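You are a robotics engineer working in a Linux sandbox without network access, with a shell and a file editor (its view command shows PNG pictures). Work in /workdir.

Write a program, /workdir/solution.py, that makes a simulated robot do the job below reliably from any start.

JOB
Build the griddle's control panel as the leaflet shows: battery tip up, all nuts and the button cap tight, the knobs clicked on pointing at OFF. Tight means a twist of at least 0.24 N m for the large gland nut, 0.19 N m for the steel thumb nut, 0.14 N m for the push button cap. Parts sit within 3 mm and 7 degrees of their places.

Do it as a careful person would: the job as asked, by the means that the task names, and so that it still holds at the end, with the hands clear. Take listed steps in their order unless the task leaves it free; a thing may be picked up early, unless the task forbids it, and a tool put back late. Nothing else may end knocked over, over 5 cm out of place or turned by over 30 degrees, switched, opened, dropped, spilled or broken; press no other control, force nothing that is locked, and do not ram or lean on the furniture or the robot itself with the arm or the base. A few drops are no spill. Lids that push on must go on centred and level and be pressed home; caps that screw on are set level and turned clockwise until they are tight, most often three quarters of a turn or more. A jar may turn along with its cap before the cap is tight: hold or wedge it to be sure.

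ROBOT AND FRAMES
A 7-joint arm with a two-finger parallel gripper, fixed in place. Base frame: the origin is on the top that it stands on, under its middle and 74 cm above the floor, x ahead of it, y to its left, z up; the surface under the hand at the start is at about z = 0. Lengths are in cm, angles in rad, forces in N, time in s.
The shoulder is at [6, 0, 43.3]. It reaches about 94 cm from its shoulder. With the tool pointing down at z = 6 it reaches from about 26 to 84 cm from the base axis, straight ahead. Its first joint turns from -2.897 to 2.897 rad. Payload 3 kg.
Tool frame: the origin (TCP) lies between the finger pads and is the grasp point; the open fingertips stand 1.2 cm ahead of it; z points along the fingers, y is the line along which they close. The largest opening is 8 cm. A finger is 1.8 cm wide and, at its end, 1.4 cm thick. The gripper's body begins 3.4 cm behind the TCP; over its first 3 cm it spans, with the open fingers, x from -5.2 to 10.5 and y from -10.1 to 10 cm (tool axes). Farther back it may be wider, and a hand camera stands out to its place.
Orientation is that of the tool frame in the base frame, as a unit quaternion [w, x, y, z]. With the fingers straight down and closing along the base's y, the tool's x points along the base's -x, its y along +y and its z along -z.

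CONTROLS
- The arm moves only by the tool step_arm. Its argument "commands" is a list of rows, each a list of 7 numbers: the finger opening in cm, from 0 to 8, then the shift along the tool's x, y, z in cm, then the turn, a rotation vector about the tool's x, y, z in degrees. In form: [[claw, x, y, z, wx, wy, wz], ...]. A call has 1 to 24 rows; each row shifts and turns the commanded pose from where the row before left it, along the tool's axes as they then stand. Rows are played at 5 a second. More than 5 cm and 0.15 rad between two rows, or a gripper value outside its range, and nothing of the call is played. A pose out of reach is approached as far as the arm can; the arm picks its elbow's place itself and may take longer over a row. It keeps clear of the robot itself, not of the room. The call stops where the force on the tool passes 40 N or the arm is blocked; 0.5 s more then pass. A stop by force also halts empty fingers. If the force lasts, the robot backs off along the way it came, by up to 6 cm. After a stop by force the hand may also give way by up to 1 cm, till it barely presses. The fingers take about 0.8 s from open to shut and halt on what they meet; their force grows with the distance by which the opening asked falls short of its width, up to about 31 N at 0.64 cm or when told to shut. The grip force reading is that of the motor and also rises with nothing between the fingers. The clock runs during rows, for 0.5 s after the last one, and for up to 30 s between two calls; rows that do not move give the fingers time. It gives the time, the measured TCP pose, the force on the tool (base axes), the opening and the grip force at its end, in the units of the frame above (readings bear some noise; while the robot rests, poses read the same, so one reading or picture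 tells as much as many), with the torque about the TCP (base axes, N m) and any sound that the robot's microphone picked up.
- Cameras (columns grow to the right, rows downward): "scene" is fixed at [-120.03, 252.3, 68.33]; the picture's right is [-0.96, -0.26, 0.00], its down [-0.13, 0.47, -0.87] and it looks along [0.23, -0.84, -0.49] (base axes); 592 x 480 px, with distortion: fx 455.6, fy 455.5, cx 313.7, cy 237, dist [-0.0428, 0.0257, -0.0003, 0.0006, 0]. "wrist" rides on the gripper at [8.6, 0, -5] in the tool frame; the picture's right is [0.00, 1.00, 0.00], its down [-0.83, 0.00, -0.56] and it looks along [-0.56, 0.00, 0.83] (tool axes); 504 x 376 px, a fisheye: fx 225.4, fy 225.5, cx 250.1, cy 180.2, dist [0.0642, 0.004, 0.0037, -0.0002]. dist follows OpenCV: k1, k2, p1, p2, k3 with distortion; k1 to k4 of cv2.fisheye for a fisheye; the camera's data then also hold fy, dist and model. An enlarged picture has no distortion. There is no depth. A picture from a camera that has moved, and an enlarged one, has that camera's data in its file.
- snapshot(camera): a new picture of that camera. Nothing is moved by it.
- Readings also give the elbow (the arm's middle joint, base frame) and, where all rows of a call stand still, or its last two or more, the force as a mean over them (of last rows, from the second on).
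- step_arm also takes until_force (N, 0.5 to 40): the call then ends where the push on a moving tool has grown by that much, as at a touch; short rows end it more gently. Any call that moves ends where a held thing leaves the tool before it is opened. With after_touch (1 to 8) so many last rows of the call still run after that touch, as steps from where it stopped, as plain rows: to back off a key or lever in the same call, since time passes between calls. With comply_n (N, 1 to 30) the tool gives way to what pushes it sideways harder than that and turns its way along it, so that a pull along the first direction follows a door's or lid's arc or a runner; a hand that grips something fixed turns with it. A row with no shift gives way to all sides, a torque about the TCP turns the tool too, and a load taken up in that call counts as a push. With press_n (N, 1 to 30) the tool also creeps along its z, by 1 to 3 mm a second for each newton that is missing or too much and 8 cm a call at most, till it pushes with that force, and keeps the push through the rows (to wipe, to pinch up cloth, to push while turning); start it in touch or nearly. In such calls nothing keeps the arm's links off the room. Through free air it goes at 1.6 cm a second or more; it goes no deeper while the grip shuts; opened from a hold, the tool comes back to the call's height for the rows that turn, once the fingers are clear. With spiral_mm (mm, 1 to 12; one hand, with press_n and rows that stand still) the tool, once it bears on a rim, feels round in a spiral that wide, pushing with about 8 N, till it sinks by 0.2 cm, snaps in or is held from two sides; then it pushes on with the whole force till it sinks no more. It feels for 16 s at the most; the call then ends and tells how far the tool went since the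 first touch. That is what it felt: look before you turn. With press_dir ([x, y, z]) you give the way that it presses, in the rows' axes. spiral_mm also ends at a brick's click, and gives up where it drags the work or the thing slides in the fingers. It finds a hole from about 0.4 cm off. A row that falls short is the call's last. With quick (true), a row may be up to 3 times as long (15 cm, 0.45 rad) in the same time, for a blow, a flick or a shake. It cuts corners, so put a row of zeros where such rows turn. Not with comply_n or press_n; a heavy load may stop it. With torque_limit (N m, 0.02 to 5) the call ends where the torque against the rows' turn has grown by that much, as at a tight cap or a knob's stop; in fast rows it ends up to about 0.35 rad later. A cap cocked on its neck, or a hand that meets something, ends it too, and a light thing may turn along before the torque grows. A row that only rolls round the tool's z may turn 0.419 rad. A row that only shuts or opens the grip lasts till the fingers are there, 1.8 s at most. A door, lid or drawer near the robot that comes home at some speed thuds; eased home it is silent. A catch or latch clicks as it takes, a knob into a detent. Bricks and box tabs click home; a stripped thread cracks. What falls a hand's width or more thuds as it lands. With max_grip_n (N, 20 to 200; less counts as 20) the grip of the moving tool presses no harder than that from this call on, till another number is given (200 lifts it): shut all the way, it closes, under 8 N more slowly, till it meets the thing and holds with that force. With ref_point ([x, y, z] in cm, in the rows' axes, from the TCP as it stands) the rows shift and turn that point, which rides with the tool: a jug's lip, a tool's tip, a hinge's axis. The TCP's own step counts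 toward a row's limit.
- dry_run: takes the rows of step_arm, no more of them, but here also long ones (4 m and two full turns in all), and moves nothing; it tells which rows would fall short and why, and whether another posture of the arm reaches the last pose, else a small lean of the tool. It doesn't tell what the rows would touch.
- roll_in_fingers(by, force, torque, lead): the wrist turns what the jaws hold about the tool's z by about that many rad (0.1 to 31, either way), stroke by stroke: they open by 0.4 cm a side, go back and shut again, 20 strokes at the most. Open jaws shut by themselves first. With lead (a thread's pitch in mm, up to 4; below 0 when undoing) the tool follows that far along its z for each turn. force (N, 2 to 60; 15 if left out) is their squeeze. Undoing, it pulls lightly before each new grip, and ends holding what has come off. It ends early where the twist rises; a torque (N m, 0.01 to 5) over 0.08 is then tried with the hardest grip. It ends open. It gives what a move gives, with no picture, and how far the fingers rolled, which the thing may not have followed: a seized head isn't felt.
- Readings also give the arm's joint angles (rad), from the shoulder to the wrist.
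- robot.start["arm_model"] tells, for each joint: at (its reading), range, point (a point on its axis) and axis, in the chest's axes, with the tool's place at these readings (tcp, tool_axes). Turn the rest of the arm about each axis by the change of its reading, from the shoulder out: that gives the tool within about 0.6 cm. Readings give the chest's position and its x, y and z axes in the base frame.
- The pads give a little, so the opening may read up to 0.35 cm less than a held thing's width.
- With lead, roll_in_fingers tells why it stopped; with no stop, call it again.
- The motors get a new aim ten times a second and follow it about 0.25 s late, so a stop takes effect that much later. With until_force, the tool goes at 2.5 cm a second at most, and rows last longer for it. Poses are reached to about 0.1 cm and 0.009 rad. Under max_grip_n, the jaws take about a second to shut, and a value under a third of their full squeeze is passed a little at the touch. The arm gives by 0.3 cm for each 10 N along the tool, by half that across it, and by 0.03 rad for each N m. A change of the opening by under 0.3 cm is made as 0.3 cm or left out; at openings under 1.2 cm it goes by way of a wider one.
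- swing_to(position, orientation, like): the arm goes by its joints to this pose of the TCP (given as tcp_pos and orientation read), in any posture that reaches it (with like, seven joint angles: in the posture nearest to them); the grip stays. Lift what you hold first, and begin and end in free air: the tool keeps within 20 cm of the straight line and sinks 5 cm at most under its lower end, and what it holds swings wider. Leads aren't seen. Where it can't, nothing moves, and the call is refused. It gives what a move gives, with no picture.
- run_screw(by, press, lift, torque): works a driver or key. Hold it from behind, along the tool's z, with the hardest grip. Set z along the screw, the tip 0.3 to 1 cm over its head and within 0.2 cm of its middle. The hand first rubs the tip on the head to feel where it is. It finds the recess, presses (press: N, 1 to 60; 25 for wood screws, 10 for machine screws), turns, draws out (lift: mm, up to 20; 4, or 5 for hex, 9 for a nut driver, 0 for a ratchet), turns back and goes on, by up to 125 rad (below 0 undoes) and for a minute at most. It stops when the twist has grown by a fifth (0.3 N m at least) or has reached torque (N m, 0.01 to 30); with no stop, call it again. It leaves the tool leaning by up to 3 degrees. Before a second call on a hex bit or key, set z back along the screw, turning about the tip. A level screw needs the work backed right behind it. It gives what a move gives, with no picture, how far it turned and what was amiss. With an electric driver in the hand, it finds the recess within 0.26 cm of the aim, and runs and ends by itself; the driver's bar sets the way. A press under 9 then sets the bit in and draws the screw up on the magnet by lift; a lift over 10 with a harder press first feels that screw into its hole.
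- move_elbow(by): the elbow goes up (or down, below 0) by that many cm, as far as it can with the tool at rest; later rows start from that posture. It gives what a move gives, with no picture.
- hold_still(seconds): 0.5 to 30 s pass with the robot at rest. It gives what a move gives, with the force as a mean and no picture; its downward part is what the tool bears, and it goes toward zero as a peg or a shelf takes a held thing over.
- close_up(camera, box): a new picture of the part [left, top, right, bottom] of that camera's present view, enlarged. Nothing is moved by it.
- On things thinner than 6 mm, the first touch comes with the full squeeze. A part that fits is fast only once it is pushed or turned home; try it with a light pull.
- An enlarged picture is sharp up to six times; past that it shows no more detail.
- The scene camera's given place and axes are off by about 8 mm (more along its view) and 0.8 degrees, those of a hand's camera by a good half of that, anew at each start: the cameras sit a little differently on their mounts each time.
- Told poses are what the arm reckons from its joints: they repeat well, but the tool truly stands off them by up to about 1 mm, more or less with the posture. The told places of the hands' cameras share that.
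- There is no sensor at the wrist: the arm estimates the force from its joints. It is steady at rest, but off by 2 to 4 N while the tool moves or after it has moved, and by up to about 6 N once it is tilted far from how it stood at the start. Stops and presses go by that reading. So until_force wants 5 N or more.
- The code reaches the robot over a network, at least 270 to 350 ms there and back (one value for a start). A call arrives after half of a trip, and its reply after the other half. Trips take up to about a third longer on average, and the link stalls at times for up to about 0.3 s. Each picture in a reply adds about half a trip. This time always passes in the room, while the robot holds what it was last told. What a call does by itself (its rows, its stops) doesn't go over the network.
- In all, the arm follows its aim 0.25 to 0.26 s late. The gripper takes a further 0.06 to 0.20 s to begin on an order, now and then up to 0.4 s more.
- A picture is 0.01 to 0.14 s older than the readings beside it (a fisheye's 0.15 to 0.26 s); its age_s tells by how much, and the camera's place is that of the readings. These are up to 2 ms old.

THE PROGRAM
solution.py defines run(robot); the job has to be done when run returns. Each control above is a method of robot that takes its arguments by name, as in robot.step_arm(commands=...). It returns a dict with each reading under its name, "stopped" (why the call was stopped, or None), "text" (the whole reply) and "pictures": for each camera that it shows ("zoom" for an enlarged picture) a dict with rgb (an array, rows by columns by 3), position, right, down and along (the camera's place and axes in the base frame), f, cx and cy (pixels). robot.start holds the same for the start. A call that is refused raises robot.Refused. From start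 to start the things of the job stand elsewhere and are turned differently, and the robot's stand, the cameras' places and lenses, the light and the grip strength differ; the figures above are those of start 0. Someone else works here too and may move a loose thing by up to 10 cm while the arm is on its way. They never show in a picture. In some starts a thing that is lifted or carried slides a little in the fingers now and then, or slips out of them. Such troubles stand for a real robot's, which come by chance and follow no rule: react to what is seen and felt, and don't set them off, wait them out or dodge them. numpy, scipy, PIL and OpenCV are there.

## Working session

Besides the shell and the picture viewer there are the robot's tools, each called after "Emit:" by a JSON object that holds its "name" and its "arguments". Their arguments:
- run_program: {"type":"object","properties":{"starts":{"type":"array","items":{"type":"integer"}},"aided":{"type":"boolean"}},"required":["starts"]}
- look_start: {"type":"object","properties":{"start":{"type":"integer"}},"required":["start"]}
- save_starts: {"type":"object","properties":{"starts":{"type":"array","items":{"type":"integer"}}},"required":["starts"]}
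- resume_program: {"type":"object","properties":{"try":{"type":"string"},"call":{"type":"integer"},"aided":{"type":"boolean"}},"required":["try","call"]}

Start 0 reads:
time: 0.0
tcp_pos: [48.12, 28.6, 31.03]
orientation: [0.0, 0.0, 1.0, 0.0]
contact_force: [0.0, 0.0, 0.0]
wrist_torque: [0.0, 0.0, 0.0]
width: 8.01
grasp_force: 0.0
joint angles: [0.585, 0.058, 0.012, 2.34, -0.002, 0.744, 0.597]
elbow: [14.31, 5.6, 74.39]
chest position: [0.01, 0.0, 43.3]
chest axes: [[1.0, 0.0, 0.0], [0.0, 1.0, 0.0], [0.0, 0.0, 1.0]]
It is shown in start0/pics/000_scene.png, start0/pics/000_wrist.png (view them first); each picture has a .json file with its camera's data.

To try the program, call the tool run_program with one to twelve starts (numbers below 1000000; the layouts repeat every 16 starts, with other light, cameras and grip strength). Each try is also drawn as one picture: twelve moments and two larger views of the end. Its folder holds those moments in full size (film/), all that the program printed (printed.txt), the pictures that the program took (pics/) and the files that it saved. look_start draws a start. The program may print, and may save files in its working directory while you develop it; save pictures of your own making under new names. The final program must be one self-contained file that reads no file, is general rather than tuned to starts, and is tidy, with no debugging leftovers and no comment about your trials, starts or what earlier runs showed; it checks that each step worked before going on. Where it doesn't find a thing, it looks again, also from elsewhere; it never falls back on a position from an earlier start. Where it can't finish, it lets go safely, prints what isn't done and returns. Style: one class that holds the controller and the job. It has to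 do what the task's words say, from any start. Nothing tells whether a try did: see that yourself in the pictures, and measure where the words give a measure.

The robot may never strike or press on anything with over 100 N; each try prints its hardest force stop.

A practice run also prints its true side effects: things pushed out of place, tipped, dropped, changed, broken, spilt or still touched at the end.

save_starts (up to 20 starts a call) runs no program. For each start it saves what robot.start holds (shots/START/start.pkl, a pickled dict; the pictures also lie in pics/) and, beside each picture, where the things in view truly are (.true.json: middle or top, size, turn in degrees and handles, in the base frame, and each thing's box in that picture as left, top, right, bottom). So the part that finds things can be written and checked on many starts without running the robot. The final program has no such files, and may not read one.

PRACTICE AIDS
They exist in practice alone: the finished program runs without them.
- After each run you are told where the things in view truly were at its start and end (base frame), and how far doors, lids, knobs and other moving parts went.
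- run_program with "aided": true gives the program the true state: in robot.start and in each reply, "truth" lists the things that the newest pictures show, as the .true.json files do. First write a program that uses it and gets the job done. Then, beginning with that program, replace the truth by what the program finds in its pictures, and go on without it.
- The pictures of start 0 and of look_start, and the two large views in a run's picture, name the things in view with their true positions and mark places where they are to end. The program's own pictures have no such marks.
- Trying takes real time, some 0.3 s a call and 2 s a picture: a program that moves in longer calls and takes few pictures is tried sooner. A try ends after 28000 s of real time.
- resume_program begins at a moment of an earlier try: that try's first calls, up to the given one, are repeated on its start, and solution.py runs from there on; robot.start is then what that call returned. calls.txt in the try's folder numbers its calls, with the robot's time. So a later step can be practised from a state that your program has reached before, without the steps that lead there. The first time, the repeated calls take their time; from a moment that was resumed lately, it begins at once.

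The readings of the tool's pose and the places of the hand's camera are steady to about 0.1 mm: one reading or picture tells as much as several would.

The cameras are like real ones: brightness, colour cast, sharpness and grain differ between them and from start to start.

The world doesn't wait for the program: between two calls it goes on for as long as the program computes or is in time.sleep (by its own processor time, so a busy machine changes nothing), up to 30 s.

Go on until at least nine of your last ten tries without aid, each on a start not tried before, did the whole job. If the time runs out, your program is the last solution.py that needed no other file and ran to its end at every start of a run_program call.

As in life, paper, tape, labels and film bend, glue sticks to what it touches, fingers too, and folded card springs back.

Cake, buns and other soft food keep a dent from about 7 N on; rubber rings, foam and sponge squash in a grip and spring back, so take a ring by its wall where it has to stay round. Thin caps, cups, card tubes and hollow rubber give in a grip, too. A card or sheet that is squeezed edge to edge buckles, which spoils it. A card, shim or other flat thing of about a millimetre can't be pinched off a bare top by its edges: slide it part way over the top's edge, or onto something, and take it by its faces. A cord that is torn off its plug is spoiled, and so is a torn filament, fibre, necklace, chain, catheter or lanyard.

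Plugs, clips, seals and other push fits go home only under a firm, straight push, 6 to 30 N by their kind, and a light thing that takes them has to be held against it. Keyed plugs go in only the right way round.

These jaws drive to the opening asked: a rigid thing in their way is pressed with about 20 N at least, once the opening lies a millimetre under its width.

```bash
cd /workdir; ls -laR . | head -50; cat start0/pics/*.json; nproc; free -g; python3 -c "import cv2, scipy, numpy; print(cv2.__version__, scipy.__version__, numpy.__version__)"; pip list 2>/dev/null
```

```text
.:
total 16
drwxr-xr-x  4 agent agent 4096 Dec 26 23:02 .
drwxr-xr-x 22 root  root  4096 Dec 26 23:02 ..
drwxr-xr-x  2 agent agent 4096 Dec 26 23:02 pics
drwxr-xr-x  3 agent agent 4096 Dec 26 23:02 start0

./pics:
total 8
drwxr-xr-x 2 agent agent 4096 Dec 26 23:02 .
drwxr-xr-x 4 agent agent 4096 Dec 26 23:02 ..

./start0:
total 12
drwxr-xr-x 3 agent agent 4096 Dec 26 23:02 .
drwxr-xr-x 4 agent agent 4096 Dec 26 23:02 ..
drwxr-xr-x 2 agent agent 4096 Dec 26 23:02 pics

./start0/pics:
total 700
drwxr-xr-x 2 agent agent   4096 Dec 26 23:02 .
drwxr-xr-x 3 agent agent   4096 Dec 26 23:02 ..
-rw-r--r-- 1 agent agent    276 Jan  1  1970 000_scene.json
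-rw-r--r-- 1 agent agent 416806 Jan  1  1970 000_scene.png
-rw-r--r-- 1 agent agent    264 Jan  1  1970 000_wrist.json
-rw-r--r-- 1 agent agent 281744 Jan  1  1970 000_wrist.png
{"position": [-120.03, 252.3, 68.33], "right": [-0.9645, -0.264, 0.0], "down": [-0.1294, 0.4729, -0.8716], "along": [0.2301, -0.8406, -0.4903], "f": 455.6, "cx": 313.7, "cy": 237.0, "fy": 455.5, "dist": [-0.0428, 0.0257, -0.0003, 0.0006, 0], "model": "radial", "age_s": 0.026}{"position": [39.53, 28.61, 36.04], "right": [0.0015, 1.0, -0.0], "down": [0.8271, -0.0012, 0.562], "along": [0.562, -0.0008, -0.8271], "f": 225.4, "cx": 250.1, "cy": 180.2, "fy": 225.5, "dist": [0.0642, 0.004, 0.0037, -0.0002], "model": "fisheye", "age_s": 0.241}2
               total        used        free      shared  buff/cache   available
Mem:               3           0           3           0           0           3
Swap:              0           0           0
4.12.0 1.16.1 2.3.5
```

View /workdir/start0/pics/000_scene.png

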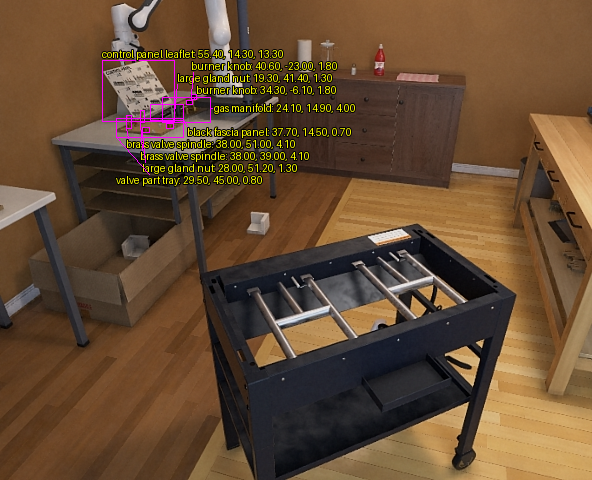

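View /workdir/start0/pics/000_wrist.png

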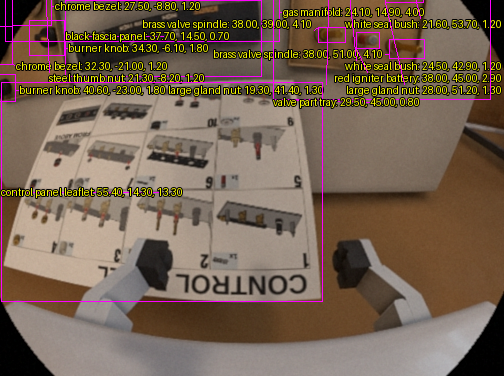

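Emit:
{"name": "save_starts", "arguments": {"starts": [0,1,2,3,4,5,6,7,8,9,10,11,12,13,14,15]}}

```text
shots/0: start.pkl, pics/000_scene.true.json, pics/000_wrist.true.json
shots/1: start.pkl, pics/000_scene.true.json, pics/000_wrist.true.json
shots/2: start.pkl, pics/000_scene.true.json, pics/000_wrist.true.json
shots/3: start.pkl, pics/000_scene.true.json, pics/000_wrist.true.json
shots/4: start.pkl, pics/000_scene.true.json, pics/000_wrist.true.json
shots/5: start.pkl, pics/000_scene.true.json, pics/000_wrist.true.json
shots/6: start.pkl, pics/000_scene.true.json, pics/000_wrist.true.json
shots/7: start.pkl, pics/000_scene.true.json, pics/000_wrist.true.json
shots/8: start.pkl, pics/000_scene.true.json, pics/000_wrist.true.json
shots/9: start.pkl, pics/000_scene.true.json, pics/000_wrist.true.json
shots/10: start.pkl, pics/000_scene.true.json, pics/000_wrist.true.json
shots/11: start.pkl, pics/000_scene.true.json, pics/000_wrist.true.json
shots/12: start.pkl, pics/000_scene.true.json, pics/000_wrist.true.json
shots/13: start.pkl, pics/000_scene.true.json, pics/000_wrist.true.json
shots/14: start.pkl, pics/000_scene.true.json, pics/000_wrist.true.json
shots/15: start.pkl, pics/000_scene.true.json, pics/000_wrist.true.json
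```

Emit:
{"name": "look_start", "arguments": {"start": 1}}

```text
time: 0.0
tcp_pos: [25.96, 45.31, 34.24]
orientation: [0.0, 0.0, 1.0, 0.0]
contact_force: [0.0, 0.0, 0.0]
wrist_torque: [0.0, 0.0, 0.0]
width: 7.99
grasp_force: 0.1
joint angles: [1.131, -0.038, 0.024, 2.361, 0.002, 0.817, 1.155]
elbow: [8.81, 6.5, 75.19]
chest position: [0.01, -0.02, 43.3]
chest axes: [[1.0, 0.0, 0.0], [0.0, 1.0, 0.0], [0.0, 0.0, 1.0]]
pictures: runs/002_start1/pics/000_scene.png, runs/002_start1/pics/000_wrist.png
```

```bash
cd /workdir; ls shots/0 shots/0/pics; cat shots/0/pics/000_scene.true.json; echo; cat shots/0/pics/000_wrist.true.json; python3 -c "
import pickle
d=pickle.load(open('shots/0/start.pkl','rb'))
for k,v in d.items():
    if k!='pictures': print(k,':',v)
print({k:{a:(b if a!='rgb' else b.shape) for a,b in v.items()} for k,v in d['pictures'].items()})
"
```

```text
shots/0:
pics
start.pkl

shots/0/pics:
000_scene.json
000_scene.png
000_scene.true.json
000_wrist.json
000_wrist.png
000_wrist.true.json
{"time_s": 0.0, "things": [{"name": "gas manifold", "centre": [24.1, 14.9, 4.0], "size": [31.6, 11.5, 8.0], "yaw": -96.0, "tilt": 0, "foot_top_z": [0.0, 8.0], "box": [162, 97, 210, 122]}, {"name": "black fascia panel", "centre": [37.7, 14.5, 0.7], "size": [30.4, 5.6, 1.4], "yaw": -85.0, "tilt": 0, "foot_top_z": [0.0, 1.4], "box": [150, 104, 183, 120]}, {"name": "brass valve spindle", "centre": [38.0, 51.0, 4.1], "size": [1.6, 1.6, 7.4], "yaw": -90.0, "tilt": 0, "foot_top_z": [0.4, 7.8], "box": [126, 115, 131, 128]}, {"name": "white seal bush", "centre": [21.6, 53.7, 1.2], "size": [1.6, 1.5, 1.6], "yaw": -47.0, "tilt": 0, "foot_top_z": [0.4, 2.0]}, {"name": "chrome bezel", "centre": [27.5, -8.8, 1.2], "size": [4.4, 4.2, 1.5], "yaw": -137.0, "tilt": 0, "foot_top_z": [0.4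, 1.9]}, {"name": "brass valve spindle", "centre": [38.0, 39.0, 4.1], "size": [1.6, 1.6, 7.4], "yaw": -90.0, "tilt": 0, "foot_top_z": [0.4, 7.8], "box": [140, 110, 144, 122]}, {"name": "white seal bush", "centre": [24.5, 42.9, 1.2], "size": [1.6, 1.5, 1.6], "yaw": -113.0, "tilt": 0, "foot_top_z": [0.4, 2.0]}, {"name": "chrome bezel", "centre": [32.3, -21.0, 1.2], "size": [4.4, 4.2, 1.5], "yaw": -78.0, "tilt": 0, "foot_top_z": [0.4, 1.9]}, {"name": "red igniter battery", "centre": [38.0, 45.0, 2.9], "size": [1.4, 1.4, 5.0], "yaw": -90.0, "tilt": 0, "foot_top_z": [0.4, 5.5]}, {"name": "large gland nut", "centre": [28.0, 51.2, 1.3], "size": [3.4, 3.2, 1.8], "yaw": -85.0, "tilt": 0, "foot_top_z": [0.4, 2.2], "box": [142, 127, 149, 132]}, {"name": "steel thumb nut", "centre": [21.3, -8.2, 1.2], "size": [2.4, 2.3, 1.5], "yaw": -90.0, "tilt": 0, "foot_top_z": [0.4, 1.9]}, {"name": "burner knob", "centre": [34.3, -6.1, 1.8], "size": [3.6, 3.5, 2.8], "yaw": -110.0, "tilt": 0, "foot_top_z": [0.4, 3.3], "box": [186, 100, 192, 104]}, {"name": "large gland nut", "centre": [19.3, 41.4, 1.3], "size": [3.4, 3.2, 1.8], "yaw": -24.0, "tilt": 0, "foot_top_z": [0.4, 2.2], "box": [166, 123, 173, 128]}, {"name": "burner knob", "centre": [40.6, -23.0, 1.8], "size": [3.6, 3.5, 2.8], "yaw": 11.0, "tilt": 0, "foot_top_z": [0.4, 3.3], "box": [191, 94, 196, 99]}, {"name": "control panel leaflet", "centre": [55.4, 14.3, 13.3], "size": [42.0, 19.3, 26.5], "yaw": -89.0, "tilt": 0, "foot_top_z": [0.0, 26.5], "box": [102, 60, 174, 121]}, {"name": "valve part tray", "centre": [29.5, 45.0, 0.8], "size": [22.0, 27.0, 1.6], "yaw": -90.0, "tilt": 0, "foot_top_z": [0.0, 1.6], "box": [116, 118, 183, 137]}]}
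{"time_s": 0.0, "things": [{"name": "gas manifold", "centre": [24.1, 14.9, 4.0], "size": [31.6, 11.5, 8.0], "yaw": -96.0, "tilt": 0, "foot_top_z": [0.0, 8.0], "box": [5, -100, 279, 41]}, {"name": "black fascia panel", "centre": [37.7, 14.5, 0.7], "size": [30.4, 5.6, 1.4], "yaw": -85.0, "tilt": 0, "foot_top_z": [0.0, 1.4], "box": [65, 0, 261, 76]}, {"name": "brass valve spindle", "centre": [38.0, 51.0, 4.1], "size": [1.6, 1.6, 7.4], "yaw": -90.0, "tilt": 0, "foot_top_z": [0.4, 7.8], "box": [389, 39, 424, 58]}, {"name": "white seal bush", "centre": [21.6, 53.7, 1.2], "size": [1.6, 1.5, 1.6], "yaw": -47.0, "tilt": 0, "foot_top_z": [0.4, 2.0], "box": [406, -64, 434, -39]}, {"name": "chrome bezel", "centre": [27.5, -8.8, 1.2], "size": [4.4, 4.2, 1.5], "yaw": -137.0, "tilt": 0, "foot_top_z": [0.4, 1.9], "box": [12, -20, 51, 25]}, {"name": "brass valve spindle", "centre": [38.0, 39.0, 4.1], "size": [1.6, 1.6, 7.4], "yaw": -90.0, "tilt": 0, "foot_top_z": [0.4, 7.8], "box": [318, 27, 345, 42]}, {"name": "white seal bush", "centre": [24.5, 42.9, 1.2], "size": [1.6, 1.5, 1.6], "yaw": -113.0, "tilt": 0, "foot_top_z": [0.4, 2.0], "box": [345, -61, 367, -42]}, {"name": "chrome bezel", "centre": [32.3, -21.0, 1.2], "size": [4.4, 4.2, 1.5], "yaw": -78.0, "tilt": 0, "foot_top_z": [0.4, 1.9], "box": [-16, 26, 12, 64]}, {"name": "red igniter battery", "centre": [38.0, 45.0, 2.9], "size": [1.4, 1.4, 5.0], "yaw": -90.0, "tilt": 0, "foot_top_z": [0.4, 5.5], "box": [356, 32, 379, 48]}, {"name": "large gland nut", "centre": [28.0, 51.2, 1.3], "size": [3.4, 3.2, 1.8], "yaw": -85.0, "tilt": 0, "foot_top_z": [0.4, 2.2], "box": [385, -35, 423, 2]}, {"name": "steel thumb nut", "centre": [21.3, -8.2, 1.2], "size": [2.4, 2.3, 1.5], "yaw": -90.0, "tilt": 0, "foot_top_z": [0.4, 1.9], "box": [14, -49, 45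, -17]}, {"name": "burner knob", "centre": [34.3, -6.1, 1.8], "size": [3.6, 3.5, 2.8], "yaw": -110.0, "tilt": 0, "foot_top_z": [0.4, 3.3], "box": [29, 20, 64, 55]}, {"name": "large gland nut", "centre": [19.3, 41.4, 1.3], "size": [3.4, 3.2, 1.8], "yaw": -24.0, "tilt": 0, "foot_top_z": [0.4, 2.2], "box": [330, -94, 368, -69]}, {"name": "burner knob", "centre": [40.6, -23.0, 1.8], "size": [3.6, 3.5, 2.8], "yaw": 11.0, "tilt": 0, "foot_top_z": [0.4, 3.3], "box": [-11, 74, 15, 101]}, {"name": "control panel leaflet", "centre": [55.4, 14.3, 13.3], "size": [42.0, 19.3, 26.5], "yaw": -89.0, "tilt": 0, "foot_top_z": [0.0, 26.5], "box": [1, 82, 322, 301]}, {"name": "valve part tray", "centre": [29.5, 45.0, 0.8], "size": [22.0, 27.0, 1.6], "yaw": -90.0, "tilt": 0, "foot_top_z": [0.0, 1.6], "box": [273, -100, 490, 99]}]}stopped : None
text : time: 0.0
tcp_pos: [48.12, 28.6, 31.03]
orientation: [0.0, 0.0, 1.0, 0.0]
contact_force: [0.0, 0.0, 0.0]
wrist_torque: [0.0, 0.0, 0.0]
width: 8.01
grasp_force: 0.0
joint angles: [0.585, 0.058, 0.012, 2.34, -0.002, 0.744, 0.597]
elbow: [14.31, 5.6, 74.39]
chest position: [0.01, 0.0, 43.3]
chest axes: [[1.0, 0.0, 0.0], [0.0, 1.0, 0.0], [0.0, 0.0, 1.0]]
time : 0.0
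tcp_pos : [48.12, 28.6, 31.03]
orientation : [0.0, 0.0, 1.0, 0.0]
contact_force : [0.0, 0.0, 0.0]
wrist_torque : [0.0, 0.0, 0.0]
width : 8.01
grasp_force : 0.0
joint angles : [0.585, 0.058, 0.012, 2.34, -0.002, 0.744, 0.597]
elbow : [14.31, 5.6, 74.39]
chest position : [0.01, 0.0, 43.3]
chest axes : [[1.0, 0.0, 0.0], [0.0, 1.0, 0.0], [0.0, 0.0, 1.0]]
arm_model : {'at': [0.58399, 0.0569, 0.01274, 2.34049, -0.00105, 0.74421, 0.59743], 'range': [[-2.86234, 2.86234], [-1.72788, 1.72788], [-2.86234, 2.86234], [0.10472, 3.03687], [-2.86234, 2.86234], [-0.57596, 3.12414], [-3.64774, 2.07694]], 'point': [[6.0, 0.0, 0.0], [6.0, 0.0, 0.0], [7.5, 0.99, 31.55], [14.31, 5.62, 31.08], [40.84, 23.66, 8.43], [40.84, 23.66, 8.43], [48.11, 28.61, -2.27]], 'axis': [[0.0, 0.0, 1.0], [-0.5513, 0.8343, 0.0], [0.0474, 0.0313, 0.9984], [-0.562, 0.8272, 0.0007], [0.56, 0.3811, -0.7356], [-0.5626, 0.8267, 0.0], [0.0, 0.0, -1.0]], 'slides': [False, False, False, False, False, False, False], 'tcp': [48.11, 28.61, -12.27], 'tool_axes': [[-1.0, -0.0002, 0.0], [-0.0002, 1.0, 0.0], [0.0, 0.0, -1.0]]}
{'scene': {'position': array([-120.03,  252.3 ,   68.33]), 'right': array([-0.9645, -0.264 ,  0.    ]), 'down': array([-0.1294,  0.4729, -0.8716]), 'along': array([ 0.2301, -0.8406, -0.4903]), 'f': 455.6, 'cx': 313.7, 'cy': 237.0, 'fy': 455.5, 'dist': array([-0.0428,  0.0257, -0.0003,  0.0006,  0.    ]), 'model': 'radial', 'age_s': 0.026, 'rgb': (480, 592, 3)}, 'wrist': {'position': array([39.53, 28.61, 36.04]), 'right': array([ 0.0015,  1.    , -0.    ]), 'down': array([ 0.8271, -0.0012,  0.562 ]), 'along': array([ 5.620e-01, -8.000e-04, -8.271e-01]), 'f': 225.4, 'cx': 250.1, 'cy': 180.2, 'fy': 225.5, 'dist': array([ 0.0642,  0.004 ,  0.0037, -0.0002]), 'model': 'fisheye', 'age_s': 0.241, 'rgb': (376, 504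, 3)}}
```

View /workdir/runs/002_start1/pics/000_wrist.png

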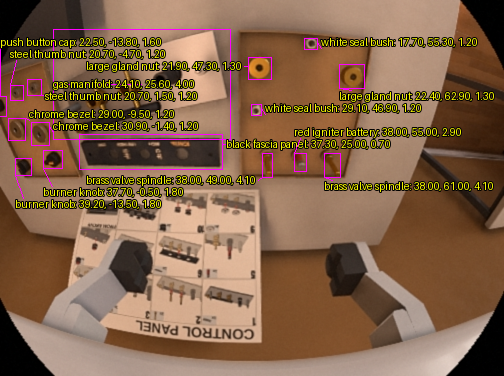

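View /workdir/runs/002_start1/pics/000_scene.png

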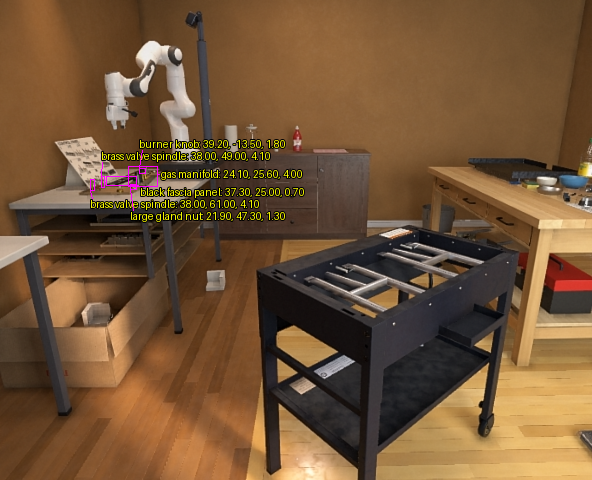

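```bash
cd /workdir; cat > lay.py <<'E'
import json,pickle
for s in range(16):
    d=pickle.load(open(f'shots/{s}/start.pkl','rb'))
    print('==',s,d['tcp_pos'],d['orientation'],d['chest position'], d['pictures']['scene']['position'], d['pictures']['wrist']['f'],d['pictures']['wrist']['dist'])
    seen={}
    for c in('scene','wrist'):
        for t in json.load(open(f'shots/{s}/pics/000_{c}.true.json'))['things']:
            seen[(t['name'],tuple(t['centre']))]=t
    for k in sorted(seen):
        t=seen[k]; print('   ',t['name'],t['centre'],t['size'],t['yaw'],t['foot_top_z'],{a:b for a,b in t.items() if a not in('name','centre','size','yaw','foot_top_z','box','tilt')} or '')
E
python3 lay.py | head -220
```

```text
== 0 [48.12, 28.6, 31.03] [0.0, 0.0, 1.0, 0.0] [0.01, 0.0, 43.3] [-120.03  252.3    68.33] 225.4 [ 0.0642  0.004   0.0037 -0.0002]
    black fascia panel [37.7, 14.5, 0.7] [30.4, 5.6, 1.4] -85.0 [0.0, 1.4] 
    brass valve spindle [38.0, 39.0, 4.1] [1.6, 1.6, 7.4] -90.0 [0.4, 7.8] 
    brass valve spindle [38.0, 51.0, 4.1] [1.6, 1.6, 7.4] -90.0 [0.4, 7.8] 
    burner knob [34.3, -6.1, 1.8] [3.6, 3.5, 2.8] -110.0 [0.4, 3.3] 
    burner knob [40.6, -23.0, 1.8] [3.6, 3.5, 2.8] 11.0 [0.4, 3.3] 
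    chrome bezel [27.5, -8.8, 1.2] [4.4, 4.2, 1.5] -137.0 [0.4, 1.9] 
    chrome bezel [32.3, -21.0, 1.2] [4.4, 4.2, 1.5] -78.0 [0.4, 1.9] 
    control panel leaflet [55.4, 14.3, 13.3] [42.0, 19.3, 26.5] -89.0 [0.0, 26.5] 
    gas manifold [24.1, 14.9, 4.0] [31.6, 11.5, 8.0] -96.0 [0.0, 8.0] 
    large gland nut [19.3, 41.4, 1.3] [3.4, 3.2, 1.8] -24.0 [0.4, 2.2] 
    large gland nut [28.0, 51.2, 1.3] [3.4, 3.2, 1.8] -85.0 [0.4, 2.2] 
    red igniter battery [38.0, 45.0, 2.9] [1.4, 1.4, 5.0] -90.0 [0.4, 5.5] 
    steel thumb nut [21.3, -8.2, 1.2] [2.4, 2.3, 1.5] -90.0 [0.4, 1.9] 
    valve part tray [29.5, 45.0, 0.8] [22.0, 27.0, 1.6] -90.0 [0.0, 1.6] 
    white seal bush [21.6, 53.7, 1.2] [1.6, 1.5, 1.6] -47.0 [0.4, 2.0] 
    white seal bush [24.5, 42.9, 1.2] [1.6, 1.5, 1.6] -113.0 [0.4, 2.0] 
== 1 [25.96, 45.31, 34.24] [0.0, 0.0, 1.0, 0.0] [0.01, -0.02, 43.3] [-76.05 281.25  42.51] 225.4 [ 0.0642  0.004   0.0037 -0.0002]
    black fascia panel [37.3, 25.0, 0.7] [30.4, 5.6, 1.4] -92.0 [0.0, 1.4] 
    brass valve spindle [38.0, 49.0, 4.1] [1.6, 1.6, 7.4] -90.0 [0.4, 7.8] 
    brass valve spindle [38.0, 61.0, 4.1] [1.6, 1.6, 7.4] -90.0 [0.4, 7.8] 
    burner knob [37.7, -0.5, 1.8] [3.6, 3.5, 2.8] -90.0 [0.4, 3.3] 
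    burner knob [39.2, -13.5, 1.8] [3.6, 3.5, 2.8] 3.0 [0.4, 3.3] 
    chrome bezel [29.0, -9.5, 1.2] [4.4, 4.2, 1.5] -90.0 [0.4, 1.9] 
    chrome bezel [30.9, -1.4, 1.2] [4.4, 4.2, 1.5] -23.0 [0.4, 1.9] 
    gas manifold [24.1, 25.6, 4.0] [31.6, 11.5, 8.0] -80.0 [0.0, 8.0] 
    large gland nut [21.9, 47.3, 1.3] [3.4, 3.2, 1.8] -30.0 [0.4, 2.2] 
    large gland nut [22.4, 62.9, 1.3] [3.4, 3.2, 1.8] -33.0 [0.4, 2.2] 
    push button cap [22.5, -13.8, 1.6] [3.2, 3.1, 2.4] -161.0 [0.4, 2.8] 
    red igniter battery [38.0, 55.0, 2.9] [1.4, 1.4, 5.0] -90.0 [0.4, 5.5] 
    steel thumb nut [20.7, -4.7, 1.2] [2.4, 2.3, 1.5] -90.0 [0.4, 1.9] 
    steel thumb nut [20.7, 1.5, 1.2] [2.4, 2.3, 1.5] -90.0 [0.4, 1.9] 
    white seal bush [17.7, 55.3, 1.2] [1.6, 1.5, 1.6] 140.0 [0.4, 2.0] 
    white seal bush [29.1, 46.9, 1.2] [1.6, 1.5, 1.6] 44.0 [0.4, 2.0] 
== 2 [37.12, 31.25, 27.37] [0.0, 0.0, 1.0, 0.0] [0.0, 0.01, 43.29] [118.42 264.23  69.  ] 225.4 [ 0.0642  0.004   0.0037 -0.0002]
    black fascia panel [50.6, -5.5, 0.7] [30.4, 5.6, 1.4] -132.0 [0.0, 1.4] 
    brass valve spindle [65.0, 11.3, 4.1] [1.6, 1.6, 7.4] -135.0 [0.4, 7.8] 
    brass valve spindle [73.5, 19.8, 4.1] [1.6, 1.6, 7.4] -135.0 [0.4, 7.8] 
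    burner knob [28.5, -23.2, 1.8] [3.6, 3.5, 2.8] 44.0 [0.4, 3.3] 
    chrome bezel [22.5, -17.3, 1.2] [4.4, 4.2, 1.5] 32.0 [0.4, 1.9] 
    gas manifold [37.7, 4.9, 4.0] [31.6, 11.5, 8.0] -154.0 [0.0, 8.0] 
    large gland nut [54.7, 19.8, 1.3] [3.4, 3.2, 1.8] -55.0 [0.4, 2.2] 
    large gland nut [59.5, 33.3, 1.3] [3.4, 3.2, 1.8] -16.0 [0.4, 2.2] 
    push button cap [11.7, -22.7, 1.6] [3.2, 3.1, 2.4] 49.0 [0.4, 2.8] 
    red igniter battery [70.0, 8.2, 2.5] [1.4, 1.4, 5.0] 44.0 [0.0, 5.1] 
    steel thumb nut [19.6, -10.0, 1.2] [2.4, 2.3, 1.5] -134.0 [0.4, 1.9] 
    valve part tray [63.3, 21.6, 0.8] [22.0, 27.0, 1.6] -135.0 [0.0, 1.6] 
    white seal bush [52.5, 24.0, 1.2] [1.6, 1.5, 1.6] -19.0 [0.4, 2.0] 
    white seal bush [67.0, 31.7, 1.2] [1.6, 1.5, 1.6] -82.0 [0.4, 2.0] 
== 3 [37.77, -22.04, 32.27] [0.001, -0.001, 1.0, -0.001] [-0.01, 0.01, 43.31] [-49.53 -54.8   47.57] 225.4 [ 0.0642  0.004   0.0037 -0.0002]
    black fascia panel [42.5, -13.7, 0.7] [30.4, 5.6, 1.4] -140.0 [0.0, 1.4] 
    brass valve spindle [58.0, 4.3, 4.1] [1.6, 1.6, 7.4] -135.0 [0.4, 7.8] 
    brass valve spindle [66.5, 12.8, 4.1] [1.6, 1.6, 7.4] -135.0 [0.4, 7.8] 
    burner knob [16.9, -34.4, 1.8] [3.6, 3.5, 2.8] -31.0 [0.4, 3.3] 
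    burner knob [22.8, -30.5, 1.8] [3.6, 3.5, 2.8] -135.0 [0.4, 3.3] 
    chrome bezel [10.3, -30.8, 1.2] [4.4, 4.2, 1.5] -135.0 [0.4, 1.9] 
    chrome bezel [17.5, -25.7, 1.2] [4.4, 4.2, 1.5] 140.0 [0.4, 1.9] 
    gas manifold [30.9, -2.3, 4.0] [31.6, 11.5, 8.0] -139.0 [0.0, 8.0] 
    large gland nut [47.4, 17.0, 1.3] [3.4, 3.2, 1.8] -135.0 [0.4, 2.2] 
    large gland nut [52.7, 24.5, 1.3] [3.4, 3.2, 1.8] -179.0 [0.4, 2.2] 
    push button cap [3.1, -26.2, 1.6] [3.2, 3.1, 2.4] -135.0 [0.4, 2.8] 
    red igniter battery [64.3, 6.7, 2.9] [1.4, 1.4, 5.0] -72.0 [0.4, 5.5] 
    steel thumb nut [10.5, -23.5, 1.2] [2.4, 2.3, 1.5] -20.0 [0.4, 1.9] 
    steel thumb nut [14.8, -16.6, 1.2] [2.4, 2.3, 1.5] -95.0 [0.4, 1.9] 
    white seal bush [57.2, 12.3, 1.2] [1.6, 1.5, 1.6] -10.0 [0.4, 2.0] 
    white seal bush [58.1, 21.1, 1.2] [1.6, 1.5, 1.6] -18.0 [0.4, 2.0] 
== 4 [35.7, 39.38, 25.39] [0.0, 0.0, 1.0, 0.0] [0.0, -0.01, 43.31] [138.99 244.32  55.65] 225.4 [ 0.0642  0.004   0.0037 -0.0002]
    black fascia panel [42.2, -15.5, 0.7] [30.4, 5.6, 1.4] -135.0 [0.0, 1.4] 
    brass valve spindle [58.0, 4.2, 4.1] [1.6, 1.6, 7.4] -135.0 [0.4, 7.8] 
    brass valve spindle [66.5, 12.7, 4.1] [1.6, 1.6, 7.4] -135.0 [0.4, 7.8] 
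    burner knob [14.3, -36.2, 1.8] [3.6, 3.5, 2.8] -78.0 [0.4, 3.3] 
    camp grill knob [44.6, 34.7, -13.7] [3.4, 3.3, 2.8] -135.0 [-15.1, -12.2] 
    camp grill knob [49.1, 39.2, -13.7] [3.4, 3.3, 2.8] -135.0 [-15.1, -12.2] 
    gas manifold [30.3, -2.3, 4.0] [31.6, 11.5, 8.0] -138.0 [0.0, 8.0] 
    large gland nut [48.1, 12.4, 1.3] [3.4, 3.2, 1.8] 176.0 [0.4, 2.2] 
    large gland nut [60.4, 22.5, 1.3] [3.4, 3.2, 1.8] 18.0 [0.4, 2.2] 
    red igniter battery [64.1, 9.8, 2.9] [1.4, 1.4, 5.0] 65.0 [0.4, 5.5] 
    valve part tray [56.2, 14.5, 0.8] [22.0, 27.0, 1.6] -135.0 [0.0, 1.6] 
    white seal bush [53.1, 7.0, 1.2] [1.6, 1.5, 1.6] 136.0 [0.4, 2.0] 
    white seal bush [57.6, 29.8, 0.8] [1.6, 1.5, 1.6] -126.0 [0.0, 1.6] 
== 5 [48.44, -2.73, 29.85] [0.0, -0.001, 1.0, 0.0] [0.01, 0.0, 43.3] [129.12 243.69  59.76] 225.4 [ 0.0642  0.004   0.0037 -0.0002]
    black fascia panel [43.3, -12.5, 0.7] [30.4, 5.6, 1.4] -132.0 [0.0, 1.4] 
    brass valve spindle [58.6, 3.7, 4.1] [1.6, 1.6, 7.4] -135.0 [0.4, 7.8] 
    brass valve spindle [67.1, 12.2, 4.1] [1.6, 1.6, 7.4] -135.0 [0.4, 7.8] 
    burner knob [22.8, -30.5, 1.8] [3.6, 3.5, 2.8] -135.0 [0.4, 3.3] 
    chrome bezel [21.2, -23.3, 1.2] [4.4, 4.2, 1.5] -112.0 [0.4, 1.9] 
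    control panel leaflet [52.7, -26.3, 13.3] [42.0, 19.3, 26.5] -136.0 [0.0, 26.5] 
    gas manifold [32.4, -2.3, 4.0] [31.6, 11.5, 8.0] -137.0 [0.0, 8.0] 
    large gland nut [48.5, 13.8, 1.3] [3.4, 3.2, 1.8] -82.0 [0.4, 2.2] 
    large gland nut [59.7, 17.6, 1.3] [3.4, 3.2, 1.8] 63.0 [0.4, 2.2] 
    red igniter battery [62.3, 2.6, 2.9] [1.4, 1.4, 5.0] 40.0 [0.4, 5.5] 
    valve part tray [56.9, 14.0, 0.8] [22.0, 27.0, 1.6] -135.0 [0.0, 1.6] 
    white seal bush [54.2, 20.0, 1.2] [1.6, 1.5, 1.6] 96.0 [0.4, 2.0] 
    white seal bush [58.8, 24.5, 1.2] [1.6, 1.5, 1.6] 147.0 [0.4, 2.0] 
== 6 [41.65, -16.4, 26.33] [0.0, 0.0, 1.0, 0.0] [-0.01, 0.0, 43.28] [286.64 102.64  32.08] 225.4 [ 0.0642  0.004   0.0037 -0.0002]
    black fascia panel [40.1, -39.2, 0.7] [30.4, 5.6, 1.4] 174.0 [0.0, 1.4] 
    brass valve spindle [64.0, -38.0, 4.1] [1.6, 1.6, 7.4] -180.0 [0.4, 7.8] 
    brass valve spindle [76.0, -38.0, 4.1] [1.6, 1.6, 7.4] -180.0 [0.4, 7.8] 
    camp grill firebox [40.8, -20.5, -11.4] [32.6, 24.8, 8.2] 180.0 [-15.5, -7.3] 
    chrome bezel [16.2, -25.4, 1.2] [4.4, 4.2, 1.5] -17.0 [0.4, 1.9] 
    control panel leaflet [36.6, -55.7, 13.3] [42.0, 19.3, 26.5] -179.0 [0.0, 26.5] 
    gas manifold [40.5, -23.7, 4.0] [31.6, 11.5, 8.0] 179.0 [0.0, 8.0] 
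    knob tray [10.1, -28.3, 0.7] [22.0, 27.0, 1.4] 174.0 [0.0, 1.4] 
    large gland nut [65.9, -27.2, 1.3] [3.4, 3.2, 1.8] 39.0 [0.4, 2.2] 
    large gland nut [77.5, -32.1, 1.3] [3.4, 3.2, 1.8] -15.0 [0.4, 2.2] 
    red igniter battery [70.9, -41.3, 2.9] [1.4, 1.4, 5.0] -2.0 [0.4, 5.5] 
    steel thumb nut [17.4, -20.2, 1.2] [2.4, 2.3, 1.5] 174.0 [0.4, 1.9] 
    valve part tray [70.0, -29.5, 0.8] [22.0, 27.0, 1.6] -180.0 [0.0, 1.6] 
    white seal bush [58.0, -37.3, 0.8] [1.6, 1.5, 1.6] 2.0 [0.0, 1.6] 
    white seal bush [78.7, -15.1, 0.8] [1.6, 1.5, 1.6] -17.0 [0.0, 1.6] 
== 7 [46.74, 4.68, 28.57] [0.0, -0.001, 1.0, 0.0] [0.0, -0.0, 43.3] [-59.59 -57.13  55.04] 225.4 [ 0.0642  0.004   0.0037 -0.0002]
    black fascia panel [36.8, -18.5, 0.7] [30.4, 5.6, 1.4] -133.0 [0.0, 1.4] 
    brass valve spindle [54.4, 0.7, 4.1] [1.6, 1.6, 7.4] -135.0 [0.4, 7.8] 
    brass valve spindle [62.9, 9.2, 4.1] [1.6, 1.6, 7.4] -135.0 [0.4, 7.8] 
    burner knob [15.4, -42.0, 1.8] [3.6, 3.5, 2.8] 138.0 [0.4, 3.3] 
    burner knob [17.8, -33.1, 1.8] [3.6, 3.5, 2.8] 88.0 [0.4, 3.3] 
    chrome bezel [6.8, -38.7, 1.2] [4.4, 4.2, 1.5] 74.0 [0.4, 1.9] 
    chrome bezel [14.2, -23.4, 1.2] [4.4, 4.2, 1.5] 153.0 [0.4, 1.9] 
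    gas manifold [26.0, -6.6, 4.0] [31.6, 11.5, 8.0] -134.0 [0.0, 8.0] 
    large gland nut [40.8, 10.1, 1.3] [3.4, 3.2, 1.8] -140.0 [0.4, 2.2] 
    large gland nut [48.7, 21.2, 1.3] [3.4, 3.2, 1.8] 37.0 [0.4, 2.2] 
    push button cap [-0.5, -29.8, 1.6] [3.2, 3.1, 2.4] -135.0 [0.4, 2.8] 
    red igniter battery [62.0, 4.8, 2.9] [1.4, 1.4, 5.0] -29.0 [0.4, 5.5] 
    steel thumb nut [5.8, -23.8, 1.2] [2.4, 2.3, 1.5] -59.0 [0.4, 1.9] 
    steel thumb nut [8.6, -20.6, 1.2] [2.4, 2.3, 1.5] -135.0 [0.4, 1.9] 
    white seal bush [50.8, 16.6, 1.2] [1.6, 1.5, 1.6] 73.0 [0.4, 2.0] 
    white seal bush [59.0, 15.4, 1.2] [1.6, 1.5, 1.6] -10.0 [0.4, 2.0] 
== 8 [49.77, 16.76, 31.93] [0.0, 0.0, 1.0, 0.0] [0.0, -0.0, 43.31] [-86.61 270.41  31.06] 225.4 [ 0.0642  0.004   0.0037 -0.0002]
    black fascia panel [38.4, 13.6, 0.7] [30.4, 5.6, 1.4] -96.0 [0.0, 1.4] 
    brass valve spindle [38.1, 40.0, 4.1] [1.6, 1.6, 7.4] -93.0 [0.4, 7.8] 
    brass valve spindle [38.8, 52.0, 4.1] [1.6, 1.6, 7.4] -93.0 [0.4, 7.8] 
    burner knob [37.1, -8.1, 1.8] [3.6, 3.5, 2.8] -150.0 [0.4, 3.3] 
    burner knob [39.1, -23.4, 1.8] [3.6, 3.5, 2.8] -117.0 [0.4, 3.3] 
    chrome bezel [26.1, -13.2, 1.2] [4.4, 4.2, 1.5] 26.0 [0.4, 1.9] 
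    chrome bezel [29.0, -19.5, 1.2] [4.4, 4.2, 1.5] -90.0 [0.4, 1.9] 
    gas manifold [25.4, 14.5, 4.0] [31.6, 11.5, 8.0] -94.0 [0.0, 8.0] 
    large gland nut [24.7, 42.6, 1.3] [3.4, 3.2, 1.8] 129.0 [0.4, 2.2] 
    large gland nut [25.6, 54.9, 1.3] [3.4, 3.2, 1.8] 86.0 [0.4, 2.2] 
    push button cap [22.5, -22.8, 1.6] [3.2, 3.1, 2.4] 83.0 [0.4, 2.8] 
    red igniter battery [38.4, 46.0, 2.9] [1.4, 1.4, 5.0] -93.0 [0.4, 5.5] 
    steel thumb nut [20.7, -14.7, 1.2] [2.4, 2.3, 1.5] -90.0 [0.4, 1.9] 
    steel thumb nut [20.7, -8.5, 1.2] [2.4, 2.3, 1.5] -90.0 [0.4, 1.9] 
    white seal bush [22.1, 47.3, 1.2] [1.6, 1.5, 1.6] 175.0 [0.4, 2.0] 
    white seal bush [41.6, 36.8, 1.2] [1.6, 1.5, 1.6] 146.0 [0.4, 2.0] 
== 9 [29.94, 43.26, 33.69] [0.0, 0.0, 1.0, 0.0] [0.01, -0.01, 43.29] [148.83 252.    54.38] 225.4 [ 0.0642  0.004   0.0037 -0.0002]
    black fascia panel [49.5, -5.2, 0.7] [30.4, 5.6, 1.4] -136.0 [0.0, 1.4] 
    brass valve spindle [65.1, 11.3, 4.1] [1.6, 1.6, 7.4] -135.0 [0.4, 7.8] 
    brass valve spindle [73.5, 19.8, 4.1] [1.6, 1.6, 7.4] -135.0 [0.4, 7.8] 
    burner knob [23.5, -29.8, 1.8] [3.6, 3.5, 2.8] -135.0 [0.4, 3.3] 
    burner knob [27.5, -25.0, 1.8] [3.6, 3.5, 2.8] -117.0 [0.4, 3.3] 
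    chrome bezel [18.5, -25.0, 1.2] [4.4, 4.2, 1.5] -45.0 [0.4, 1.9] 
    chrome bezel [20.3, -16.8, 1.2] [4.4, 4.2, 1.5] -94.0 [0.4, 1.9] 
    gas manifold [38.5, 6.0, 4.0] [31.6, 11.5, 8.0] -135.0 [0.0, 8.0] 
    large gland nut [55.2, 17.5, 1.3] [3.4, 3.2, 1.8] -154.0 [0.4, 2.2] 
    large gland nut [56.8, 31.0, 1.3] [3.4, 3.2, 1.8] 19.0 [0.4, 2.2] 
    steel thumb nut [14.8, -14.4, 1.2] [2.4, 2.3, 1.5] -135.0 [0.4, 1.9] 
    steel thumb nut [29.8, -17.0, 1.2] [2.4, 2.3, 1.5] -56.0 [0.4, 1.9] 
    white seal bush [60.5, 24.7, 1.2] [1.6, 1.5, 1.6] -163.0 [0.4, 2.0] 
    white seal bush [69.2, 29.0, 1.2] [1.6, 1.5, 1.6] -40.0 [0.4, 2.0] 
== 10 [50.89, 21.11, 33.54] [0.0, 0.0, 1.0, 0.0] [0.01, 0.01, 43.29] [ -26.38 -146.93   51.73] 225.4 [ 0.0642  0.004   0.0037 -0.0002]
    black fascia panel [38.9, -10.4, 0.7] [30.4, 5.6, 1.4] -84.0 [0.0, 1.4] 
    brass valve spindle [38.3, 28.4, 4.1] [1.6, 1.6, 7.4] -88.0 [0.4, 7.8] 
    brass valve spindle [38.7, 16.4, 4.1] [1.6, 1.6, 7.4] -88.0 [0.4, 7.8] 
    burner knob [36.2, -36.7, 1.8] [3.6, 3.5, 2.8] 37.0 [0.4, 3.3] 
    burner knob [37.3, -43.6, 1.8] [3.6, 3.5, 2.8] -92.0 [0.4, 3.3] 
    chrome bezel [28.9, -34.4, 1.2] [4.4, 4.2, 1.5] -92.0 [0.4, 1.9] 
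    chrome bezel [30.6, -47.3, 1.2] [4.4, 4.2, 1.5] -133.0 [0.4, 1.9] 
    gas manifold [24.7, -10.1, 4.0] [31.6, 11.5, 8.0] -90.0 [0.0, 8.0] 
    large gland nut [19.0, 30.4, 1.3] [3.4, 3.2, 1.8] -2.0 [0.4, 2.2] 
    large gland nut [24.2, 17.7, 1.3] [3.4, 3.2, 1.8] 54.0 [0.4, 2.2] 
    push button cap [20.2, -45.0, 1.6] [3.2, 3.1, 2.4] -92.0 [0.4, 2.8] 
    red igniter battery [41.7, 22.5, 2.9] [1.4, 1.4, 5.0] -116.0 [0.4, 5.5] 
    steel thumb nut [20.4, -38.3, 1.2] [2.4, 2.3, 1.5] -92.0 [0.4, 1.9] 
    steel thumb nut [21.9, -31.9, 1.2] [2.4, 2.3, 1.5] -93.0 [0.4, 1.9] 
    white seal bush [30.7, 29.0, 1.2] [1.6, 1.5, 1.6] -178.0 [0.4, 2.0] 
    white seal bush [33.5, 8.1, 0.8] [1.6, 1.5, 1.6] -94.0 [0.0, 1.6] 
== 11 [41.86, 24.5, 34.75] [0.0, 0.0, 1.0, 0.0] [-0.01, 0.02, 43.3] [-107.79  264.57   39.42] 225.4 [ 0.0642  0.004   0.0037 -0.0002]
    black fascia panel [36.9, 19.5, 0.7] [30.4, 5.6, 1.4] -88.0 [0.0, 1.4] 
    brass valve spindle [38.0, 44.0, 4.1] [1.6, 1.6, 7.4] -90.0 [0.4, 7.8] 
    brass valve spindle [38.0, 56.0, 4.1] [1.6, 1.6, 7.4] -90.0 [0.4, 7.8] 
    burner knob [34.5, -11.9, 1.8] [3.6, 3.5, 2.8] 69.0 [0.4, 3.3] 
    burner knob [37.7, -5.5, 1.8] [3.6, 3.5, 2.8] -90.0 [0.4, 3.3] 
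    chrome bezel [26.7, -14.1, 1.2] [4.4, 4.2, 1.5] -70.0 [0.4, 1.9] 
    chrome bezel [27.5, -5.3, 1.2] [4.4, 4.2, 1.5] -102.0 [0.4, 1.9] 
    gas manifold [25.2, 19.0, 4.0] [31.6, 11.5, 8.0] -90.0 [0.0, 8.0] 
    large gland nut [20.0, 42.1, 1.3] [3.4, 3.2, 1.8] -110.0 [0.4, 2.2] 
    large gland nut [25.2, 55.0, 1.3] [3.4, 3.2, 1.8] 39.0 [0.4, 2.2] 
    push button cap [20.7, -16.4, 1.6] [3.2, 3.1, 2.4] -90.0 [0.4, 2.8] 
    red igniter battery [41.7, 49.5, 2.9] [1.4, 1.4, 5.0] -11.0 [0.4, 5.5] 
    steel thumb nut [20.7, -9.7, 1.2] [2.4, 2.3, 1.5] -90.0 [0.4, 1.9] 
    steel thumb nut [20.7, -3.5, 1.2] [2.4, 2.3, 1.5] -90.0 [0.4, 1.9] 
    white seal bush [26.7, 45.6, 1.2] [1.6, 1.5, 1.6] -22.0 [0.4, 2.0] 
    white seal bush [38.8, 40.6, 1.2] [1.6, 1.5, 1.6] 57.0 [0.4, 2.0] 
== 12 [41.89, -13.18, 25.12] [0.0, 0.0, 1.0, 0.0] [-0.0, -0.01, 43.3] [100.89 272.19  34.12] 225.4 [ 0.0642  0.004   0.0037 -0.0002]
    black fascia panel [43.4, -14.2, 0.7] [30.4, 5.6, 1.4] -135.0 [0.0, 1.4] 
    brass valve spindle [58.2, 4.3, 4.1] [1.6, 1.6, 7.4] -135.0 [0.4, 7.8] 
    brass valve spindle [66.7, 12.9, 4.1] [1.6, 1.6, 7.4] -135.0 [0.4, 7.8] 
    burner knob [16.1, -35.3, 1.8] [3.6, 3.5, 2.8] -133.0 [0.4, 3.3] 
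    burner knob [23.7, -25.0, 1.8] [3.6, 3.5, 2.8] 160.0 [0.4, 3.3] 
    camp grill firebox [29.2, 0.2, -11.4] [32.6, 24.8, 8.2] -135.0 [-15.5, -7.3] 
    chrome bezel [15.8, -22.8, 1.2] [4.4, 4.2, 1.5] -133.0 [0.4, 1.9] 
    control panel leaflet [53.8, -25.5, 13.3] [42.0, 19.3, 26.5] -137.0 [0.0, 26.5] 
    gas manifold [31.2, -2.3, 4.0] [31.6, 11.5, 8.0] -134.0 [0.0, 8.0] 
    knob tray [13.1, -26.4, 0.7] [22.0, 27.0, 1.4] -133.0 [0.0, 1.4] 
    large gland nut [47.5, 17.0, 1.3] [3.4, 3.2, 1.8] -135.0 [0.4, 2.2] 
    large gland nut [57.8, 22.3, 1.3] [3.4, 3.2, 1.8] -16.0 [0.4, 2.2] 
    red igniter battery [60.1, 16.6, 2.9] [1.4, 1.4, 5.0] -100.0 [0.4, 5.5] 
    valve part tray [56.4, 14.6, 0.8] [22.0, 27.0, 1.6] -135.0 [0.0, 1.6] 
    white seal bush [54.9, 8.2, 1.2] [1.6, 1.5, 1.6] 177.0 [0.4, 2.0] 
    white seal bush [67.4, 16.6, 1.2] [1.6, 1.5, 1.6] 154.0 [0.4, 2.0] 
== 13 [40.24, 13.39, 35.5] [0.001, 0.0, 1.0, 0.0] [-0.0, 0.0, 43.32] [ -18.91 -126.44   60.95] 225.4 [ 0.0642  0.004   0.0037 -0.0002]
    black fascia panel [39.8, 10.9, 0.7] [30.4, 5.6, 1.4] -88.0 [0.0, 1.4] 
    brass valve spindle [38.0, 34.0, 4.1] [1.6, 1.6, 7.4] -90.0 [0.4, 7.8] 
    brass valve spindle [38.0, 46.0, 4.1] [1.6, 1.6, 7.4] -90.0 [0.4, 7.8] 
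    burner knob [35.9, -26.8, 1.8] [3.6, 3.5, 2.8] 34.0 [0.4, 3.3] 
    burner knob [37.2, -12.8, 1.8] [3.6, 3.5, 2.8] -74.0 [0.4, 3.3] 
    chrome bezel [29.2, -23.2, 1.2] [4.4, 4.2, 1.5] -92.0 [0.4, 1.9] 
    chrome bezel [29.5, -14.2, 1.2] [4.4, 4.2, 1.5] -92.0 [0.4, 1.9] 
    gas manifold [23.5, 11.6, 4.0] [31.6, 11.5, 8.0] -90.0 [0.0, 8.0] 
    large gland nut [21.1, 46.7, 1.3] [3.4, 3.2, 1.8] 80.0 [0.4, 2.2] 
```

```bash
cd /workdir; python3 -c "
import pickle,numpy as np,cv2
ims=[pickle.load(open(f'shots/{s}/start.pkl','rb'))['pictures']['wrist']['rgb'] for s in range(16)]
m=np.vstack([np.hstack(ims[i*4:i*4+4]) for i in range(4)])
cv2.imwrite('m.png',m[:,:,::-1])
"
```

```text
(no output)
```

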